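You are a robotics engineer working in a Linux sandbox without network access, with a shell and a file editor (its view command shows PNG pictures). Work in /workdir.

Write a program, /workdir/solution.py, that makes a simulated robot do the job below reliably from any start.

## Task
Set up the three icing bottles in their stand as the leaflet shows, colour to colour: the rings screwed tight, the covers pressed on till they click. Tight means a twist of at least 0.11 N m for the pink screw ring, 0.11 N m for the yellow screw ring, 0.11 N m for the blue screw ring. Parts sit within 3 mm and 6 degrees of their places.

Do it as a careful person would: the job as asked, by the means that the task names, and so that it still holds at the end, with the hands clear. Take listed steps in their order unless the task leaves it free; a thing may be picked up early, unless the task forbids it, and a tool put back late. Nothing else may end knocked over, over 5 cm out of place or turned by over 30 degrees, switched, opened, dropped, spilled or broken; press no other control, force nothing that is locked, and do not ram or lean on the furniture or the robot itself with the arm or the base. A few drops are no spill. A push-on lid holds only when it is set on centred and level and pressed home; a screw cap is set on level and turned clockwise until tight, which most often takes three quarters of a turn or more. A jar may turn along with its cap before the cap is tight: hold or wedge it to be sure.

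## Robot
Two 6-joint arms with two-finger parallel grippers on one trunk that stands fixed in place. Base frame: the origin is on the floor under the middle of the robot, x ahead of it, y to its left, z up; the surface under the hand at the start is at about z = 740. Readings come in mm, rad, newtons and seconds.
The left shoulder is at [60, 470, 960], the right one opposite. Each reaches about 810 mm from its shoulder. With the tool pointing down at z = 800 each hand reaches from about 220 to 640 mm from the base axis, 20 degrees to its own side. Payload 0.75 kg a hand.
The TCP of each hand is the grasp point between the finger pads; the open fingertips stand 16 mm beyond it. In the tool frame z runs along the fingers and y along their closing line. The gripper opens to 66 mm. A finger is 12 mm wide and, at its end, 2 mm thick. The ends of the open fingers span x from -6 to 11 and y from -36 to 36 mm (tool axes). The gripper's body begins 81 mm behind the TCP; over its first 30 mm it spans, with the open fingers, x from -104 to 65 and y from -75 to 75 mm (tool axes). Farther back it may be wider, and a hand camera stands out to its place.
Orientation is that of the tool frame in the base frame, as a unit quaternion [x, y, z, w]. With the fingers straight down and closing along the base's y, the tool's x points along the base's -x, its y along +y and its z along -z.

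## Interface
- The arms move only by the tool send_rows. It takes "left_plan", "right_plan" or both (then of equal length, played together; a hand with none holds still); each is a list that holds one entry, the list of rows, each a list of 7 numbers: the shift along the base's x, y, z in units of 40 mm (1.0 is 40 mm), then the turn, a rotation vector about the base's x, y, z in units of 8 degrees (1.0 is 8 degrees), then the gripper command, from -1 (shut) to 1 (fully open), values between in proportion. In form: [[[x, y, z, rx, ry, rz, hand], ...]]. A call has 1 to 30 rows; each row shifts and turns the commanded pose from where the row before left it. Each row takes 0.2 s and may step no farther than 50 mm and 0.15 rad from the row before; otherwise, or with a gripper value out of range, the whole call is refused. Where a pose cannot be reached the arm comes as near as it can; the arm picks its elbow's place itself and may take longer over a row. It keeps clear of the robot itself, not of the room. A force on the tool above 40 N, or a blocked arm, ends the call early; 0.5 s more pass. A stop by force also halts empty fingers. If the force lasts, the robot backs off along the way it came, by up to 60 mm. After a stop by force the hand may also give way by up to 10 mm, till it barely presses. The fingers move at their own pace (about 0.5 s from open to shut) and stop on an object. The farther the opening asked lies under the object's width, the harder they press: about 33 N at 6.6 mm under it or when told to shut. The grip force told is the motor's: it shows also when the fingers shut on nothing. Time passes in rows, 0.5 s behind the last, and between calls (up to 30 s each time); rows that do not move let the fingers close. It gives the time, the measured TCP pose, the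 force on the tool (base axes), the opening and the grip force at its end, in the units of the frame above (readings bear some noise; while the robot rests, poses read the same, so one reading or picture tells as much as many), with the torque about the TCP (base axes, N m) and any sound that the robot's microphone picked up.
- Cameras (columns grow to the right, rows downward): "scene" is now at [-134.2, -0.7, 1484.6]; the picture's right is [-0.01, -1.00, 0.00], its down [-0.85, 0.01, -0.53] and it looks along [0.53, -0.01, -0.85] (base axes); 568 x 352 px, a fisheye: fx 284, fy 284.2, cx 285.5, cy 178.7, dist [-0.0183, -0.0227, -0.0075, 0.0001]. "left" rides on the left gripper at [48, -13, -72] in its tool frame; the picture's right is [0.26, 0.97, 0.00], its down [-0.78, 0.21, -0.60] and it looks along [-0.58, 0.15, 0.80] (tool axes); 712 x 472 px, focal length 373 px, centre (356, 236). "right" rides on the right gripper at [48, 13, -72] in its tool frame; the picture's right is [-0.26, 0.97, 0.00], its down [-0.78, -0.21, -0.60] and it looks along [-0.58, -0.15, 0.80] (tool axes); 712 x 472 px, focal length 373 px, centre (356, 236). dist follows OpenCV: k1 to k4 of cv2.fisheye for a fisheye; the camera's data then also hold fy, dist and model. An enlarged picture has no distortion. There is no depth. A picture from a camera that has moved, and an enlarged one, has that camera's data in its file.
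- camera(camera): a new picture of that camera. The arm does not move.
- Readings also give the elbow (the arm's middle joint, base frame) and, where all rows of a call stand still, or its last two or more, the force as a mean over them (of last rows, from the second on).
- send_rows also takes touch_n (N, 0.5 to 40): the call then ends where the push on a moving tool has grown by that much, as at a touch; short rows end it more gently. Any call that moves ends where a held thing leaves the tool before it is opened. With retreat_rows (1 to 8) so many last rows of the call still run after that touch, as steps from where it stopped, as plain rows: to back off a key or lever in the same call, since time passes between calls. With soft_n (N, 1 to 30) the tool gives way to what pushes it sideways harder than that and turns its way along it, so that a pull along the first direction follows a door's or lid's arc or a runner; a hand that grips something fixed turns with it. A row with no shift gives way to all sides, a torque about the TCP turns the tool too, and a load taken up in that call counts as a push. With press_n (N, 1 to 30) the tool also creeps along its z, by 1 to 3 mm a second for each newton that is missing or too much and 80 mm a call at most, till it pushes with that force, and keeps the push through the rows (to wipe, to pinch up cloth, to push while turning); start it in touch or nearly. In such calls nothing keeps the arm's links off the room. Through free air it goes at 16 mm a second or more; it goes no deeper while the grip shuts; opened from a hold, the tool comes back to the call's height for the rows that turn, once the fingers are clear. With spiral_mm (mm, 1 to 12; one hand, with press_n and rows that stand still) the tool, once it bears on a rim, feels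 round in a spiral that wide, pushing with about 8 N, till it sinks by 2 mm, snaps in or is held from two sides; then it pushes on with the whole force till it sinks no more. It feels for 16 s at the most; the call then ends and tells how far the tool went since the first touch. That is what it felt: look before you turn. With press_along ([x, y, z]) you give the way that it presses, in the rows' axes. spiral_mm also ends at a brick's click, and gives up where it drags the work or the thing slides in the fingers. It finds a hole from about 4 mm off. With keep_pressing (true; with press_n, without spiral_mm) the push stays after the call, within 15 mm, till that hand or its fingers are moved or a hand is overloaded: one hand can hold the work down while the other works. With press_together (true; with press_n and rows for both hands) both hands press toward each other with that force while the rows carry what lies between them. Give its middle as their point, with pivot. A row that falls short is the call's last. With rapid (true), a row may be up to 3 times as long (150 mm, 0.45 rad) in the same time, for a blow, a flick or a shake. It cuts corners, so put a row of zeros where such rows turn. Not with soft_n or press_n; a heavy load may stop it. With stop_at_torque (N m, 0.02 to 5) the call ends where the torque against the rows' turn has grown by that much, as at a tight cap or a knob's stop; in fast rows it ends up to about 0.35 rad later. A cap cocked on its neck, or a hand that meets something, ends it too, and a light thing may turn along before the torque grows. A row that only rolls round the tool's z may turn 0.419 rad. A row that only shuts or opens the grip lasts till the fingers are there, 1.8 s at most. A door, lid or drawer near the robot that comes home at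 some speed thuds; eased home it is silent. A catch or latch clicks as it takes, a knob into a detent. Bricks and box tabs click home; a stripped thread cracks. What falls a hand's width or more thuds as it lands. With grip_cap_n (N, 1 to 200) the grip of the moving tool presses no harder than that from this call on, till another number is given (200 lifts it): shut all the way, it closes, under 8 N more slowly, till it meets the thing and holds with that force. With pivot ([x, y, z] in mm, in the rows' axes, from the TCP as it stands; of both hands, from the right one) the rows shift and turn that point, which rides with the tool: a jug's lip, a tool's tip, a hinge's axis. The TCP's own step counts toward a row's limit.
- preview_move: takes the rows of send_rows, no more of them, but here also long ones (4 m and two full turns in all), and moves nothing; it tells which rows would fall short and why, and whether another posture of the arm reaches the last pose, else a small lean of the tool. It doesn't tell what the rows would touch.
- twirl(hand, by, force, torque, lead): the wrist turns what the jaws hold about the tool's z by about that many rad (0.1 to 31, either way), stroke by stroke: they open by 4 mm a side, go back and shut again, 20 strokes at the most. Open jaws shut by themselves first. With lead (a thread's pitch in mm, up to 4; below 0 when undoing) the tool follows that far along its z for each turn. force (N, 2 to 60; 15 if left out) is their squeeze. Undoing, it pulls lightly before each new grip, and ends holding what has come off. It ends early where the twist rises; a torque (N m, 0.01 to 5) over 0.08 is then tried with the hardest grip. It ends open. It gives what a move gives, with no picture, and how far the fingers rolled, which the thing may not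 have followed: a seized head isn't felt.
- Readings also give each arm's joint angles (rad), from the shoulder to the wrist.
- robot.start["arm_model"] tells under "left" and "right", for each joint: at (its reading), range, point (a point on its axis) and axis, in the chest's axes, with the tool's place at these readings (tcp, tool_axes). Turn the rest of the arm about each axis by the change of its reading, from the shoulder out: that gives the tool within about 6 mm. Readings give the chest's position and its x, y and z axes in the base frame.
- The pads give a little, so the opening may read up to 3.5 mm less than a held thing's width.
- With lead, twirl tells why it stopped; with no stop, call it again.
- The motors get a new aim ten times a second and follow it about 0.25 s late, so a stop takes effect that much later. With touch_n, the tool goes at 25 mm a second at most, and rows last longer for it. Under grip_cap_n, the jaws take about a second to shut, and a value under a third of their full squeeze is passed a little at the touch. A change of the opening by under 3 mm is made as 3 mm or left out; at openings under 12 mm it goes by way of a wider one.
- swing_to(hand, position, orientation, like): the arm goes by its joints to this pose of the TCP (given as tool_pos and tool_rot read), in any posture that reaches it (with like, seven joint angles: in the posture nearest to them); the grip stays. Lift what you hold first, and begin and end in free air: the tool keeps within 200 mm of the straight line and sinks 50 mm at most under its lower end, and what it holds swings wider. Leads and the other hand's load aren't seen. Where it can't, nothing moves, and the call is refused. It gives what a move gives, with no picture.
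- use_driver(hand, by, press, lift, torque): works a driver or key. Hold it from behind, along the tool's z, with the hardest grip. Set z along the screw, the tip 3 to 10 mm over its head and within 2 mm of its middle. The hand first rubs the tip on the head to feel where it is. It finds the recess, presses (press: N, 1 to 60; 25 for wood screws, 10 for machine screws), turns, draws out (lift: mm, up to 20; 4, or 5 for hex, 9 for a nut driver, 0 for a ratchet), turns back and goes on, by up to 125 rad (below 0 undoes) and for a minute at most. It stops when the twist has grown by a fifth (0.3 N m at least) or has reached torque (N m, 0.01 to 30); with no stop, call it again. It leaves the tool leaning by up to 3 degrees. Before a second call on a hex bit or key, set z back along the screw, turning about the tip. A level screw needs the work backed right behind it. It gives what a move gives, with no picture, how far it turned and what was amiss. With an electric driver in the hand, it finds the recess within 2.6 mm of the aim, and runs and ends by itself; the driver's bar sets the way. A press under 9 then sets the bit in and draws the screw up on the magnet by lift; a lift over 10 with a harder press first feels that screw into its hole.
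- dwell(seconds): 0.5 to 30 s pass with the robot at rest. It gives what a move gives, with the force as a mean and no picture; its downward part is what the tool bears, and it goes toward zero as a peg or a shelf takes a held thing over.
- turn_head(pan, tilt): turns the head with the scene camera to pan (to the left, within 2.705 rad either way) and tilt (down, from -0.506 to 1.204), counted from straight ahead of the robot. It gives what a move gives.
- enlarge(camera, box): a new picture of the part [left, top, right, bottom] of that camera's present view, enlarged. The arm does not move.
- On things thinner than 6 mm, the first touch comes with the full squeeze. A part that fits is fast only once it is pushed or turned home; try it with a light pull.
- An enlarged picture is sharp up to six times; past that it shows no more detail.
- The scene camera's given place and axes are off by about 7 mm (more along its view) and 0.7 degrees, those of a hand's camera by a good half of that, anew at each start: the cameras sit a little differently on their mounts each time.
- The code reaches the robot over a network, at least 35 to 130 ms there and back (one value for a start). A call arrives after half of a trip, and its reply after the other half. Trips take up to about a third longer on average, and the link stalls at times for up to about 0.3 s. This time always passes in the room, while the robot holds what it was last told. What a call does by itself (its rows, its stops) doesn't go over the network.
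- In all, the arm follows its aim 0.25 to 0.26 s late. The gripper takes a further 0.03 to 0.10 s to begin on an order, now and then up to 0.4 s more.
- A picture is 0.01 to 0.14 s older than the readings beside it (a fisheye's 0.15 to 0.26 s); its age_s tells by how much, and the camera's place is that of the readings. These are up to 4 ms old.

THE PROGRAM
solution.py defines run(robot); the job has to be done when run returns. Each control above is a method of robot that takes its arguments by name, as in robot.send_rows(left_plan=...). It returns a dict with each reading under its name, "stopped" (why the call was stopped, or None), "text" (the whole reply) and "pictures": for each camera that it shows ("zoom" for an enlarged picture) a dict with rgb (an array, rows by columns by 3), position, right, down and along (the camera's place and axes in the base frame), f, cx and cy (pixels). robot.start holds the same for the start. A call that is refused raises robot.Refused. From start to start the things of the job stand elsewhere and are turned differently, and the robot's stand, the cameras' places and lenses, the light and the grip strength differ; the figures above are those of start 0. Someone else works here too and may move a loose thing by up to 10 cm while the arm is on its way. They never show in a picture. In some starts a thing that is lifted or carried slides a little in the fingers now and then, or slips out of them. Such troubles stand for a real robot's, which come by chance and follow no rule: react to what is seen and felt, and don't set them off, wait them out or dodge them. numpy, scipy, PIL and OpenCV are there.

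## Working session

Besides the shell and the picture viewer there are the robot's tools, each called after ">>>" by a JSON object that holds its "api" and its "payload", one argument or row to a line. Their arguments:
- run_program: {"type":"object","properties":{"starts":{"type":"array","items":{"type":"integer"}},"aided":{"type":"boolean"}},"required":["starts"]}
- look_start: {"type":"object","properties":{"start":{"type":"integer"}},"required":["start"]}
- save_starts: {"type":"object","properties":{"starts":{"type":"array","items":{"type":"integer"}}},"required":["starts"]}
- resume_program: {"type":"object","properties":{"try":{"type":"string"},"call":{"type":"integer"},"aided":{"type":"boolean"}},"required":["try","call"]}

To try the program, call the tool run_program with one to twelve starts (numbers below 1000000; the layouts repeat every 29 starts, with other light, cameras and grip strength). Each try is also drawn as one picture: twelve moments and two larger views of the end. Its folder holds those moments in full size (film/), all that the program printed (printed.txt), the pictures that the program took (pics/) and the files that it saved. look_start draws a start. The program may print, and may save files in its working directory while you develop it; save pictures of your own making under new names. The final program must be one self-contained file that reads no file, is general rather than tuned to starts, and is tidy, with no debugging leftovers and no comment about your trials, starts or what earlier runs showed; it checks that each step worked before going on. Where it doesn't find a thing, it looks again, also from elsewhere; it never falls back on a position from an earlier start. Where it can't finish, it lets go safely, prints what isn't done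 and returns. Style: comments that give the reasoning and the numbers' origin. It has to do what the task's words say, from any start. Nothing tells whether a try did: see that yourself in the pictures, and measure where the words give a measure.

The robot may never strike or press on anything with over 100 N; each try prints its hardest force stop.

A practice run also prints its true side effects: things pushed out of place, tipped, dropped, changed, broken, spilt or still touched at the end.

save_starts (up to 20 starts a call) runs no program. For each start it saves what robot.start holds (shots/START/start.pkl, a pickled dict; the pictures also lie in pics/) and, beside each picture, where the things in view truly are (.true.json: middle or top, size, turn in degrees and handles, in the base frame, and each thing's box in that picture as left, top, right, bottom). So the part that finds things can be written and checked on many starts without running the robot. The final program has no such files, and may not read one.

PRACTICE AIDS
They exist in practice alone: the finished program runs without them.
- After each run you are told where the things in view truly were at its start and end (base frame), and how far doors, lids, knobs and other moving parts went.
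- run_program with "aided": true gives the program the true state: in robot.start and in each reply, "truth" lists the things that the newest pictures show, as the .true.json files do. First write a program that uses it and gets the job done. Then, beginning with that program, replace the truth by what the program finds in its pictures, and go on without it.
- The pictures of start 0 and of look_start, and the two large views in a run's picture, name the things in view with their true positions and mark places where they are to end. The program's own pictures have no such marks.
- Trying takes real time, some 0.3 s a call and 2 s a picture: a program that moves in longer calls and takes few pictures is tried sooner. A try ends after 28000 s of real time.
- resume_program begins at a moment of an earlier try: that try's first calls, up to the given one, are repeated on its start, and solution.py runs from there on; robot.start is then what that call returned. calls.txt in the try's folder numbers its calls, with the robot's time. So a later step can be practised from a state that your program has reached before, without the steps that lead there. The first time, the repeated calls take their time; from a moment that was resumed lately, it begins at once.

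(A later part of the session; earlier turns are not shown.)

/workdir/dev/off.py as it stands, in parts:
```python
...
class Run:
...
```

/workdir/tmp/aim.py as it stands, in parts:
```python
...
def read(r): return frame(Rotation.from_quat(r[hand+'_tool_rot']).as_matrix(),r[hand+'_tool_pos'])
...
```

```bash
cd /workdir && awk '/STEP pink cover/,/STEP yellow cover/' runs/029_start3/log.txt | grep -E "LINED|feel|TRUTH pink (noz|scr)|lean|HELD|grip|INSP" | cut -c1-170 | head -80; echo; awk '/STEP blue cover/,0' runs/029_start0/log.txt | grep -E "LINED|feel|TRUTH blue (noz|scr)|lean|HELD|grip|INSP|TROUB|sight blue" | cut -c1-170 | head -60
```

```text
[678 1215s]  grip 0 -> 28.8 32.7 F [-1.0, 0.4, 1.7] at [ 610.95 -190.74  780.4 ]  
[681 1220s]    sight pink cover HELD sup 0.89 len 138 chi 0.1 miss [-0.07  0.07 -0.16] [0.01 0.22 0.04] -> [ 7.56  0.11 25.39]
[683 1225s]    sight pink cover HELD sup 0.91 len 138 chi 0.0 miss [ 0.03  0.05 -0.04] [-0.03 -0.03 -0.12] -> [ 7.54  0.11 25.41]
[691 1236s]    sight pink cover HELD sup 0.81 len 136 chi 0.0 miss [-0.03 -0.05  0.03] [-0.05  0.01 -0.  ] -> [ 7.56  0.11 25.39]
[698 1246s]    sight pink cover HELD sup 0.79 len 138 chi 0.0 miss [ 0.   -0.04  0.04] [-0.02 -0.06  0.  ] -> [ 7.57  0.1  25.37]
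[698 1246s] LINED pink cover (np.float64(37.8981706782547), 0) miss [0.43 0.37 9.44] at [327.23  45.64 854.96] seat [326.79  45.27 845.52] tilt 19 lean 0.4
[698 1246s]    TRUTH pink screw ring [334.0, 50.0, 838.0] yaw 122.0 tilt 0 [825.0, 850.0] 
[698 1246s]    TRUTH pink nozzle cover [335.0, 50.0, 872.0] yaw 133.0 tilt 0 [854.0, 890.0] 
[699 1248s]  feel 17.4 5 True moved [ 0.6  0.6 -4.4] F [-1.2, -1.4, 1.9] 
[707 1259s]    sight pink cover HELD sup 0.78 len 140 chi 0.1 miss [-0.09 -0.14  0.06] [-0.33  0.09  0.09] -> [ 7.63  0.1  25.36]
[715 1270s]    sight pink cover HELD sup 0.80 len 140 chi 0.1 miss [-0.03 -0.12  0.04] [-0.29 -0.   -0.03] -> [ 7.68  0.09 25.34]
[722 1279s]    sight pink cover HELD sup 0.77 len 140 chi 0.0 miss [ 0.02 -0.01  0.05] [-0.08 -0.1  -0.12] -> [ 7.66  0.08 25.31]
[722 1279s] LINED pink cover (0, 0) miss [-0.11  0.65  8.84] at [326.99  45.82 854.36] seat [327.1   45.17 845.52] tilt 19 lean 0.5
[722 1279s]    TRUTH pink screw ring [334.0, 50.0, 838.0] yaw 122.0 tilt 0 [825.0, 850.0] 
[722 1279s]    TRUTH pink nozzle cover [334.0, 51.0, 872.0] yaw 133.0 tilt 0 [854.0, 890.0] 
[723 1282s]  feel 16.8 5 True moved [ 0.4  1.7 -3.4] F [-0.2, -1.7, 3.0] 
[730 1292s]    sight pink cover HELD sup 0.79 len 140 chi 0.0 miss [ 0.03  0.   -0.02] [-0.14 -0.06 -0.08] -> [ 7.66  0.07 25.32]
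[730 1292s] LINED pink cover (0, 1.3) miss [0.56 0.92 8.86] at [327.74  46.17 854.36] seat [327.18  45.26 845.5 ] tilt 20 lean 0.4
[730 1292s]    TRUTH pink screw ring [335.0, 50.0, 838.0] yaw 122.0 tilt 0 [825.0, 850.0] 
[730 1292s]    TRUTH pink nozzle cover [335.0, 51.0, 872.0] yaw 133.0 tilt 0 [854.0, 890.0] 
[731 1294s]  feel 16.9 5 True moved [-0.5 -1.2 -5.1] F [-2.8, -3.9, -0.5] 
[738 1304s]    sight pink cover HELD sup 0.78 len 141 chi 1.5 miss [-0.06 -0.32  0.01] [-1.26  0.29  0.02] -> [ 7.83  0.03 25.32]
[738 1304s] LINED pink cover (0, -1.3) miss [-1.23 -0.92  9.51] at [325.98  44.43 854.98] seat [327.21  45.35 845.47] tilt 19 lean 1.1
[738 1304s]    TRUTH pink screw ring [335.0, 50.0, 838.0] yaw 122.0 tilt 0 [825.0, 850.0] 
[738 1304s]    TRUTH pink nozzle cover [333.0, 49.0, 873.0] yaw 134.0 tilt 2 [854.0, 891.0] 
[739 1307s]  feel 17.5 5 True moved [ 0.8  2.  -4.9] F [0.0, 0.0, 2.1] 
[746 1316s]    sight pink cover HELD sup 0.82 len 141 chi 0.5 miss [-0.01 -0.15  0.07] [-0.72  0.07 -0.12] -> [ 7.87  0.01 25.28]
[746 1316s] LINED pink cover (0, 2.6) miss [0.83 2.01 8.59] at [328.29  47.58 854.06] seat [327.47  45.57 845.47] tilt 21 lean 0.7
[746 1316s]    TRUTH pink screw ring [335.0, 50.0, 838.0] yaw 122.0 tilt 0 [825.0, 850.0] 
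[746 1316s]    TRUTH pink nozzle cover [336.0, 52.0, 871.0] yaw 133.0 tilt 0 [853.0, 890.0] 
[747 1319s]  feel 16.6 5 True moved [ 0.  -0.4 -3.2] F [-1.9, -2.5, 1.7] 
[754 1328s]    sight pink cover HELD sup 0.85 len 141 chi 0.3 miss [-0.04 -0.18  0.03] [-0.57  0.07  0.08] -> [ 7.96 -0.01 25.26]
[754 1328s] LINED pink cover (0, -2.6) miss [-1.72 -2.18  9.76] at [325.65  43.27 855.18] seat [327.37  45.45 845.41] tilt 20 lean 0.5
[754 1328s]    TRUTH pink screw ring [335.0, 50.0, 838.0] yaw 122.0 tilt 0 [825.0, 850.0] 
[754 1328s]    TRUTH pink nozzle cover [333.0, 48.0, 873.0] yaw 134.0 tilt 1 [854.0, 891.0] 
[755 1331s]  feel 17.8 5 True moved [ 0.6  2.2 -4.1] F [0.9, 1.0, 1.4] 
[755 1331s]    TRUTH pink screw ring [335.0, 51.0, 838.0] yaw 122.0 tilt 1 [825.0, 851.0] 
[755 1331s]    TRUTH pink nozzle cover [334.0, 50.0, 869.0] yaw 134.0 tilt 0 [850.0, 887.0] 
[771 1351s]    sight pink cover HELD sup 0.93 len 143 chi 0.9 miss [-0.05 -0.24  0.07] [-0.99  0.16 -0.05] -> [ 8.06 -0.04 25.23]
[780 1363s]    sight pink cover HELD sup 0.78 len 143 chi 0.4 miss [-0.07 -0.24  0.14] [-0.61  0.02  0.03] -> [ 8.13 -0.06 25.16]
[780 1363s] LINED pink cover (np.float64(37.683859549465296), 0) miss [0.23 0.24 8.85] at [328.04  45.45 854.11] seat [327.81  45.21 845.27] tilt 22 lean 0.0
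[780 1363s]    TRUTH pink screw ring [335.0, 50.0, 838.0] yaw 122.0 tilt 0 [825.0, 850.0] 
[780 1363s]    TRUTH pink nozzle cover [335.0, 50.0, 872.0] yaw 134.0 tilt 0 [854.0, 890.0] 
[781 1366s]  feel 16.8 5 True moved [-0.3  0.4 -8.5] F [-0.4, -0.9, 2.9] 
[782 1367s]  grip 32.75555555555556 -> 32.7 0.0 F [-2.9, -3.0, -0.5] at [325.43  41.35 872.22]  
[783 1368s]  grip 43.75555555555556 -> 43.7 0.0 F [1.2, 0.8, 1.2] at [325.7   41.29 872.3 ]  
[785 1372s] INSPECT pink cover sup 0.88 len 205 off [0.41 0.41 0.35] lean 0.5
[785 1372s]    TRUTH pink nozzle cover [335.0, 51.0, 863.0] yaw 134.0 tilt 0 [845.0, 881.0] 
[792 1383s]  lean [329.2  47.5 898. ] [3.9, 7.9, 6.3]  
[793 1384s]  lean [329.7  48.2 905.3] [-0.5, -1.0, 0.3]  
[794 1385s]  lean [329.9  47.6 903. ] [-4.1, -8.1, -0.2]  
[795 1386s]  lean [329.9  47.6 897.8] [1.7, 2.6, 4.7]  
[796 1387s]  lean [329.4  46.  898.2] [-4.0, -8.5, -0.3]  
[797 1388s]  lean [329.3  46.7 898. ] [-3.5, -7.9, 1.5]  
[798 1390s]  lean [328.9  46.5 897.6] [-4.0, -8.3, 3.1]  
[799 1391s]  lean [329.2  47.  897.2] [3.7, 6.4, 12.6]  
[800 1392s]  lean [328.7  46.1 897.4] [-4.5, -5.2, 6.1]  
[801 1393s]  lean [328.9  46.6 897.2] [-3.5, -6.3, 9.2]  
[802 1394s]  lean [329.1  47.2 897.3] [2.8, 4.9, 16.1]  
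[803 1395s]  lean [329.3  47.2 896. ] [2.4, 2.3, 18.0] snap 

[853 1457s]    sight blue cover  sup 0.88 len 203 chi 0.7 miss [-0.64  0.46 -0.71] [0.02 0.2  2.5 ] -> [ 622.62 -102.13  753.87]
[859 1466s]    sight blue cover  sup 0.93 len 199 chi 0.3 miss [-0.33 -0.07 -0.35] [-0.03  0.11 -1.26] -> [ 622.44 -102.14  753.86]
[860 1467s]  grip 0 -> 29.1 33.4 F [-1.8, 0.1, 1.1] at [ 620.85 -104.18  784.57]  
[863 1472s]    sight blue cover HELD sup 0.96 len 154 chi 5.0 miss [1.37 0.95 0.76] [ 0.44 -0.11  0.13] -> [14.51  0.05 26.25]
[865 1478s]    sight blue cover HELD sup 0.97 len 154 chi 0.3 miss [ 0.5   0.17 -0.25] [ 0.12 -0.    0.22] -> [14.41  0.05 26.43]
[865 1478s] TROUBLE Trouble('the blue ring is not where it was') None 
[865 1478s]    TRUTH blue screw ring [334.0, -114.0, 838.0] yaw 117.0 tilt 0 [825.0, 850.0] 
[865 1478s]    TRUTH blue nozzle cover [336.0, -111.0, 932.0] yaw 79.0 tilt 2 [913.0, 950.0] 
[879 1494s]    sight blue cover HELD sup 0.95 len 150 chi 0.5 miss [ 0.56  0.1  -0.24] [ 0.02 -0.37  0.04] -> [14.27  0.01 26.58]
[879 1494s]    sight blue ring  sup 0.83 len 87 chi 0.5 miss [-0.61 -0.23  1.  ] [0.26 0.34 0.02] -> [ 0.04 -0.05 71.14]
[887 1504s]    sight blue cover HELD sup 0.81 len 150 chi 0.2 miss [ 0.29  0.05 -0.14] [-0.01 -0.21  0.01] -> [14.21 -0.01 26.67]
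[887 1504s]    sight blue ring  sup 0.93 len 92 chi 0.5 miss [-0.4   0.12  0.36] [ 0.01 -0.11 -0.22] -> [ 0.04 -0.08 71.16]
[895 1515s]    sight blue cover HELD sup 0.80 len 150 chi 0.1 miss [ 0.19  0.04 -0.07] [ 0.   -0.17  0.04] -> [14.16 -0.02 26.71]
[895 1515s]    sight blue ring  sup 0.93 len 96 chi 0.2 miss [-0.33 -0.13  0.14] [ 0.14  0.12 -0.58] -> [ 0.07 -0.09 71.16]
[895 1515s] LINED blue cover (np.float64(36.35241479373633), 0) miss [ 0.51 -0.1   8.02] at [ 334.59 -112.73  853.62] seat [ 334.08 -112.64  845.59] tilt 35 lean 0.1
[895 1515s]    TRUTH blue screw ring [334.0, -114.0, 838.0] yaw 117.0 tilt 0 [825.0, 850.0] 
[895 1515s]    TRUTH blue nozzle cover [335.0, -114.0, 871.0] yaw 67.0 tilt 0 [853.0, 889.0] 
[896 1519s]  feel 16.0 5 True moved [ 0.7  0.7 -7.7] F [-1.4, -1.5, 4.5] 
[897 1521s]  grip 32.75555555555556 -> 32.5 0.1 F [-0.2, -1.0, 0.1] at [ 331.87 -113.15  876.09]  
[898 1522s]  grip 43.75555555555556 -> 43.5 0.1 F [-0.3, -0.7, -0.1] at [ 331.89 -113.2   876.07]  
[900 1525s] INSPECT blue cover sup 0.91 len 203 off [-0.22 -0.27  0.27] lean 0.9
[900 1525s]    TRUTH blue nozzle cover [335.0, -114.0, 863.0] yaw 67.0 tilt 0 [845.0, 881.0] 
[903 1530s]    sight blue bottle  sup 0.98 len 92 chi 1.4 miss [-0.07 -0.8   1.53] [0.15 0.21 0.01] -> [79.89  0.21 14.52]
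[903 1530s] TROUBLE Trouble('the blue cover is not where it was') None 
[903 1530s]    TRUTH blue screw ring [335.0, -114.0, 838.0] yaw 117.0 tilt 0 [825.0, 850.0] 
[903 1530s]    TRUTH blue nozzle cover [335.0, -114.0, 863.0] yaw 67.0 tilt 0 [845.0, 881.0] 
    log('TROUBLE',repr(sys.exc_info()[1]),hand.arm.reply['stopped'],hand.arm.sounds); print('T:',len(REC.calls),sys.exc_info()[1]); truth(''); _recover(self,hand); log('m
```

```bash
cd /workdir && grep -h -E " roll (4.20|0.05)|STEP .*ring" runs/029_start3/log.txt | cut -c1-110 | awk '{printf "%s | ", $0; if (NR%2==0) print ""}' | sed 's/ roll / /g; s/ got / /g' | cut -c1-200; echo; grep -h " home " runs/029_start[03]/log.txt | sed 's/.*-> //' | tr '\n' ';' | sed 's/ calls//g; s/  */ /g'
```

```text
[411 688s] STEP pink ring screwed tight | [462 774s]  4.20 4.18 False twist 0.04 at [327.9  46.5 851.3] lean 0.4  | 
[467 791s]  4.20 4.20 False twist 0.05 at [327.7  46.6 850. ] lean 0.5  | [472 808s]  4.20 4.19 False twist 0.01 at [327.7  46.3 851.7] lean 0.6  | 
[477 825s]  4.20 4.19 False twist 0.03 at [327.7  45.9 855.2] lean 0.9  | [482 839s]  4.20 1.97 True twist -0.19 at [326.   47.  856.8] lean 0.7  | 
[483 840s]  0.05 0.02 False twist 0.02 at [326.   46.9 856. ] lean 0.7  | [484 841s]  0.05 0.03 False twist 0.22 at [325.9  46.9 856. ] lean 0.7  | 
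[485 842s]  0.05 0.05 False twist 0.21 at [325.9  46.8 855.9] lean 0.7  | [486 842s]  0.05 0.04 False twist 0.34 at [325.9  46.9 855.9] lean 0.7  | 
[487 843s]  0.05 0.05 False twist 0.31 at [326.2  46.7 855.9] lean 0.8  | [493 851s] STEP yellow ring screwed tight | 
[541 934s]  4.20 4.19 False twist 0.02 at [327.6 -34.7 848.2] lean 0.1  | [546 951s]  4.20 4.19 False twist -0.02 at [327.4 -33.9 848.6] lean 0.2  | 
[551 968s]  4.20 4.19 False twist 0.08 at [327.6 -34.7 849.1] lean 0.0  | [556 985s]  4.20 4.19 False twist -0.03 at [327.7 -34.4 850.1] lean 0.1  | 
[561 999s]  4.20 2.01 True twist -0.02 at [327.7 -34.6 850.2] lean 0.3  | [562 1000s]  0.05 0.03 False twist 0.04 at [327.7 -34.5 850.2] lean 0.3  | 
[563 1000s]  0.05 0.04 False twist 0.20 at [327.9 -34.3 850.2] lean 0.4  | [564 1001s]  0.05 0.04 False twist 0.23 at [328.  -34.4 850.1] lean 0.3  | 
[565 1002s]  0.05 0.06 False twist 0.21 at [328.2 -34.1 849.9] lean 0.5  | [566 1003s]  0.05 0.04 False twist 0.39 at [328.4 -34.2 849.9] lean 0.5  | 
[567 1004s]  0.05 0.04 False twist 0.50 at [328.1 -34.8 850.2] lean 0.3  | [573 1012s] STEP blue ring screwed tight | 
[634 1113s]  4.20 4.19 False twist 0.02 at [ 329. -115.  848.] lean 0.4  | [639 1130s]  4.20 4.19 False twist 0.08 at [ 328.4 -115.2  847.5] lean 0.4  | 
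[644 1151s]  4.20 4.19 False twist 0.06 at [ 328.  -115.   847.2] lean 0.2  | [649 1169s]  4.20 4.19 False twist 0.01 at [ 327.8 -114.9  847. ] lean 0.1  | 
[654 1183s]  4.20 1.99 True twist -0.20 at [ 328.9 -115.5  846.8] lean 0.4  | [655 1184s]  0.05 0.02 False twist 0.05 at [ 328.8 -115.7  846.7] lean 0.4  | 
[656 1185s]  0.05 0.04 False twist 0.19 at [ 328.8 -115.8  846.9] lean 0.3  | [657 1186s]  0.05 0.05 False twist 0.23 at [ 328.7 -115.8  847. ] lean 0.2  | 
[658 1187s]  0.05 0.04 False twist 0.19 at [ 328.8 -115.7  847.1] lean 0.3  | [659 1188s]  0.05 0.03 False twist 0.57 at [ 328.6 -115.2  846.9] lean 0.3  | 
[660 1188s]  0.05 0.03 False twist 0.67 at [ 328.1 -114.9  846.9] lean 0.4  | 

[-0.5 0.2 0.3] 5;[ 1.9 -1.3 0.4] 6;[-0.6 0.7 -0.7] 6;[ 0.2 -0.6 0.7] 6;[-1.2 1. -1. ] 6;[-1.3 -0.5 -0.5] 6;[-0.5 1.4 0.4] 4;[0.4 0.7 0.2] 6;[0.6 0.3 1. ] 6;[-0.4 0.2 0.5] 6;[-0.3 0.5 -0.3] 5;[0.1 0.3 0.6] 5;[-2.7 0.7 -2.2] 6;[-0.9 0.5 0.1] 6;[ 1.3 -1.3 0.7] 5;[ 0.6 -0.4 0.6] 6;[-2. 0.2 -0.1] 6;[-0.2 -0.5 0.3] 6;[-0.1 1.2 0.7] 4;[-2.5 -1.5 -0.9] 5;[-0.7 -0.2 -0.8] 6;[-0.5 -0.2 -0.3] 6;[-0.4 -0.8 -0.1] 7;[-0.6 -1. -0.7] 4;[-0.2 -1.1 0.7] 6;[ 0.1 -1.4 -0.1] 5;[0. 1.2 0.7] 6;[ 0.4 -0.3 -2.3] 7;[-0.2 0.3 0.9] 6;[ 0.1 -0.6 -4.5] 10;[-0.7 -0.2 0.9] 5;[-0.5 0.1 0.3] 6;[0.2 0.9 0.9] 5;[1.8 0.7 1. ] 6;[-0.5 -0.9 0.3] 6;[-0.3 -0.2 1. ] 5;[-0.7 -0.3 -1.1] 7;[ 1.4 0.5 -0.2] 5;[ 0.8 0.5 -0.3] 6;[-0.1 -0.1 0.5] 6;[ 0.6 -0. 0.3] 5;[0.2 0.5 0.5] 5;[-0.1 0.6 0.7] 6;[-2.2 -5.3 -1.3] 0;[-0.9 0.5 0.1] 4;[-0.7 0. -0.8] 7;[-0.6 0.5 -1. ] 7;[ 0.2 -0.7 0.9] 4;[-0.1 -1. 0.3] 6;[ 0.2 0.1 -0.4] 6;[-0.7 0.5 0.5] 6;[ 0. 1.4 -0.1] 6;[-0.8 0.4 0.8] 4;[-0.8 1.1 -1.1] 6;[-1.3 1.3 -0.3] 6;[-0. -0.4 -0.3] 7;[-0.9 0.5 0.1] 6;[-0.8 -0.6 -0.4] 6;[-0.1 0.3 -0.9] 6;[-0.8 0.7 0.3] 6;[-0.4 0.1 -0.3] 6;[-0.9 1. 0.1] 5;[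 0.3 1.2 -0.2] 6;[-0.6 0.8 0.9] 4;[-0.5 0.4 0.5] 6;[-1.7 0.4 -0.3] 5;[-1.6 0.6 -2.6] 6;[-0.7 -0.7 -0.2] 5;[ 0.5 -0.6 -0.1] 7;[0.2 0.9 0.9] 5;[-1.1 -0. -0.2] 5;[-0.7 -0.3 0.8] 5;[-0.1 -0.1 -1. ] 6;[-0.6 -0.4 0.7] 4;[-0.3 -0.2 0.7] 5;[-1.1 -1.2 -0.3] 6;[ 0.3 -0.2 -0.1] 6;[1.9 0.9 0.5] 6;[-1.1 -0.2 0.6] 4;[-0.3 -0.1 0.7] 6;[-0.1 1. 0.7] 5;[ 0.4 0.2 -1.1] 6;[-0.2 -0.2 -1. ] 7;[-0.7 -0.3 -0.8] 6;[-1.4 -1.1 0.3] 4;[0.1 0.3 0.6] 5;[ 0.5 0.2 -0.3] 6;[-0.5 -0.4 -0.7] 7;[ 0.3 -0.2 -0.5] 6;[ 0.3 0.3 -2.8] 6;[-0.6 -0.5 -0. ] 6;[0.3 0.4 0.7] 5;[-0.4 0.2 0. ] 6;[1. 0.8 0.5] 6;[-0.1 0.4 0.2] 5;[-0.2 -0.1 0.3] 5;[-0.4 0.2 0.8] 5;[-0.6 0.2 -0.1] 5;[-0.2 -0.3 1. ] 5;[ 0.2 0.4 -0.2] 7;[-0.3 -0.8 -1.5] 1;[-0.3 -0. -1.4] 5;[-0.1 -0.3 0. ] 6;[ 0.3 0.2 -0.9] 7;[-0.2 0. -0.2] 4;[-0. 0.2 0.3] 6;[0.5 0.4 0.8] 6;[0. 0.6 0.1] 5;
```

```bash
cd /workdir && cat > tmp/d4.py <<'E'
exec(open('dev/off.py').read())
R=Run(sys.argv[1]); h=sys.argv[2]
for n in range(int(sys.argv[3]),int(sys.argv[4])+1):
    name,k,c=R.calls[n-1]
    if 'clock' not in c or name=='camera': print(n,name); continue
    rows=np.array(k.get(h+'_plan',[[[0]*7]])[0])
    print(n,name,len(rows),'sum',rows[:,:3].sum(0)*40,rows[:,3:6].sum(0)*8,'t',c['clock'],c[h+'_tool_pos'],np.array(c[h+'_joint angles'])[[0,1,3,4,5,6]]*1000,c[h+'_force'],(c['stopped'] or '')[:30],[l for l in c['text'].split('\n') if not l.startswith(('left','right','clock','chest','head','truth'))][:2] if len(sys.argv)>5 else '')
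E
python3 tmp/d4.py 029_start3 right 786 797 1 | cut -c1-260;  python3 tmp/d4.py 029_start3 right 719 723; python3 tmp/d4.py 029_start3 right 736 739; python3 tmp/d4.py 029_start0 right 459 470
```

```text
786 swing_to 1 sum [0 0 0] [0 0 0] t 1372.8 [316.0, 30.7, 924.1] [1086.  482. 1407.   49.  810.  -40.] [3.1, 7.1, -0.3]  []
787 send_rows 14 sum [ 1.18  7.83 -9.67] [-20.16  11.06   2.09] t 1376.2 [319.2, 36.4, 932.1] [1079.  785.  784.   52. 1501.  -44.] [-4.7, -8.8, -2.7]  []
788 camera
789 send_rows 13 sum [ 12.88  28.34 -12.38] [ 0.46 -0.77  0.48] t 1379.8 [331.9, 64.7, 911.6] [1086. 1072.  300.   47. 1700.  -40.] [-1.5, -3.0, -1.1]  []
790 send_rows 3 sum [-0.36  0.09 -2.63] [0. 0. 0.] t 1381.1 [331.3, 64.3, 899.2] [1086. 1066.  351.   47. 1669.  -38.] [3.2, 6.9, 2.5]  []
791 send_rows 2 sum [ 0.  0. -3.] [0. 0. 0.] t 1382.1 [331.0, 63.6, 900.3] [1086. 1051.  379.   47. 1653.  -38.] [4.4, 8.7, 4.6]  []
792 send_rows 2 sum [-0.2  -0.42 -3.03] [-0.31  0.16 -0.  ] t 1383.2 [331.0, 63.6, 900.3] [1086. 1035.  412.   47. 1632.  -38.] [3.9, 7.9, 6.3]  []
793 send_rows 2 sum [-0.21 -0.43 -3.02] [-0.31  0.16 -0.  ] t 1384.3 [331.5, 64.4, 907.6] [1086. 1028.  400.   47. 1641.  -42.] [-0.5, -1.0, 0.3]  []
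794 send_rows 2 sum [-0.22 -0.45 -3.01] [-0.31  0.16 -0.  ] t 1385.3 [331.7, 63.7, 905.2] [1086. 1040.  384.   45. 1651.  -42.] [-4.1, -8.1, -0.2]  []
795 send_rows 2 sum [-0.23 -0.46 -3.01] [-0.31  0.16 -0.  ] t 1386.4 [331.7, 63.8, 900.0] [1086. 1044.  396.   45. 1642.  -42.] [1.7, 2.6, 4.7]  []
796 send_rows 2 sum [-0.24 -0.47 -3.01] [-0.31  0.16 -0.  ] t 1387.4 [331.2, 62.1, 900.3] [1086. 1040.  401.   44. 1646.  -42.] [-4.0, -8.5, -0.3]  []
797 send_rows 2 sum [-0.24 -0.49 -3.01] [-0.31  0.16 -0.  ] t 1388.5 [331.1, 62.9, 900.0] [1086. 1049.  384.   44. 1655.  -42.] [-3.5, -7.9, 1.5]  []
719 send_rows 3 sum [ 0.22  0.65 -2.5 ] [0. 0. 0.] t 1276.8 [329.2, 57.2, 890.5] [1087.  637. 1246.   42.  846.  -37.] [-1.4, -3.8, 1.2]  
720 send_rows 3 sum [ 0.16  0.63 -2.5 ] [0. 0. 0.] t 1278.1 [329.2, 57.9, 888.9] [1089.  641. 1246.   42.  841.  -37.] [-1.5, -3.4, 2.4]  
721 send_rows 3 sum [ 0.09  0.18 -1.6 ] [0. 0. 0.] t 1279.3 [329.4, 58.4, 887.5] [1089.  644. 1246.   42.  836.  -37.] [-1.4, -2.6, 1.5]  
722 camera
723 send_rows 17 sum [  0.     0.   -16.84] [0. 0. 0.] t 1282.1 [329.9, 60.1, 884.2] [1089.  651. 1246.   42.  824.  -35.] [-0.2, -1.7, 3.0] stopped in row 9 (right hand): 
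736 send_rows 3 sum [ 0.26  0.51 -2.5 ] [0. 0. 0.] t 1302.7 [328.5, 56.9, 890.6] [1087.  634. 1255.   49.  838.  -47.] [-0.8, -1.0, 1.6]  
737 send_rows 3 sum [ 0.09  0.17 -2.5 ] [0. 0. 0.] t 1304.0 [328.7, 57.3, 888.2] [1087.  637. 1255.   49.  834.  -47.] [0.3, -1.2, 1.8]  
738 camera
739 send_rows 18 sum [  0.     0.   -17.51] [0. 0. 0.] t 1306.6 [329.5, 59.1, 883.5] [1087.  646. 1258.   49.  813.  -47.] [0.0, 0.0, 2.1] stopped in row 9 (right hand): 
459 send_rows 17 sum [ 14.99  30.54 -34.65] [ 2.71 -2.12 -0.23] t 753.3 [330.8, 44.4, 870.7] [1080.  974.  627.   19. 1543.  -72.] [5.3, 8.4, -1.0]  
460 send_rows 3 sum [-0.32  0.86 -4.59] [0. 0. 0.] t 754.5 [331.2, 45.7, 869.4] [1080.  974.  632.   19. 1531.  -72.] [6.0, 10.7, -0.1]  
461 send_rows 3 sum [-0.57 -0.01 -4.26] [0. 0. 0.] t 755.7 [330.4, 45.6, 864.9] [1082.  972.  648.   19. 1515.  -70.] [4.4, 8.8, 0.3]  
462 send_rows 3 sum [-0.01 -0.01 -3.15] [0. 0. 0.] t 757.0 [330.3, 45.4, 861.6] [1082.  972.  660.   19. 1504.  -70.] [5.6, 10.1, 0.2]  
463 send_rows 3 sum [ 0.07  0.13 -2.5 ] [0. 0. 0.] t 758.2 [330.3, 45.7, 859.7] [1082.  972.  667.   19. 1496.  -70.] [5.5, 10.3, -0.6]  
464 send_rows 3 sum [-0.  -0.  -2.5] [0. 0. 0.] t 759.5 [329.6, 44.5, 855.2] [1082.  972.  682.   19. 1485.  -70.] [6.3, 11.2, -0.1]  
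465 send_rows 3 sum [ 0.39  0.74 -2.5 ] [0. 0. 0.] t 760.7 [329.6, 44.7, 855.5] [1082.  970.  682.   19. 1484.  -70.] [1.7, 2.5, -1.0]  
466 send_rows 3 sum [ 0.33  0.63 -2.5 ] [0. 0. 0.] t 762.0 [329.7, 45.4, 856.2] [1082.  970.  682.   19. 1482.  -70.] [-1.7, -4.4, -1.4]  
467 send_rows 3 sum [ 2.38 -0.92 -2.5 ] [0. 0. 0.] t 763.2 [331.0, 46.6, 856.5] [1080.  970.  681.   19. 1477.  -72.] [0.0, 0.7, -0.2]  
468 send_rows 3 sum [-0.32 -0.61 -2.5 ] [0. 0. 0.] t 764.5 [331.3, 47.2, 854.8] [1080.  970.  686.   19. 1466.  -72.] [3.7, 7.4, 0.4]  
469 send_rows 3 sum [-0.54 -1.04 -2.5 ] [0. 0. 0.] t 765.7 [330.5, 45.0, 847.8] [1080.  970.  710.   19. 1450.  -72.] [4.9, 9.1, 1.1]  
470 camera
```

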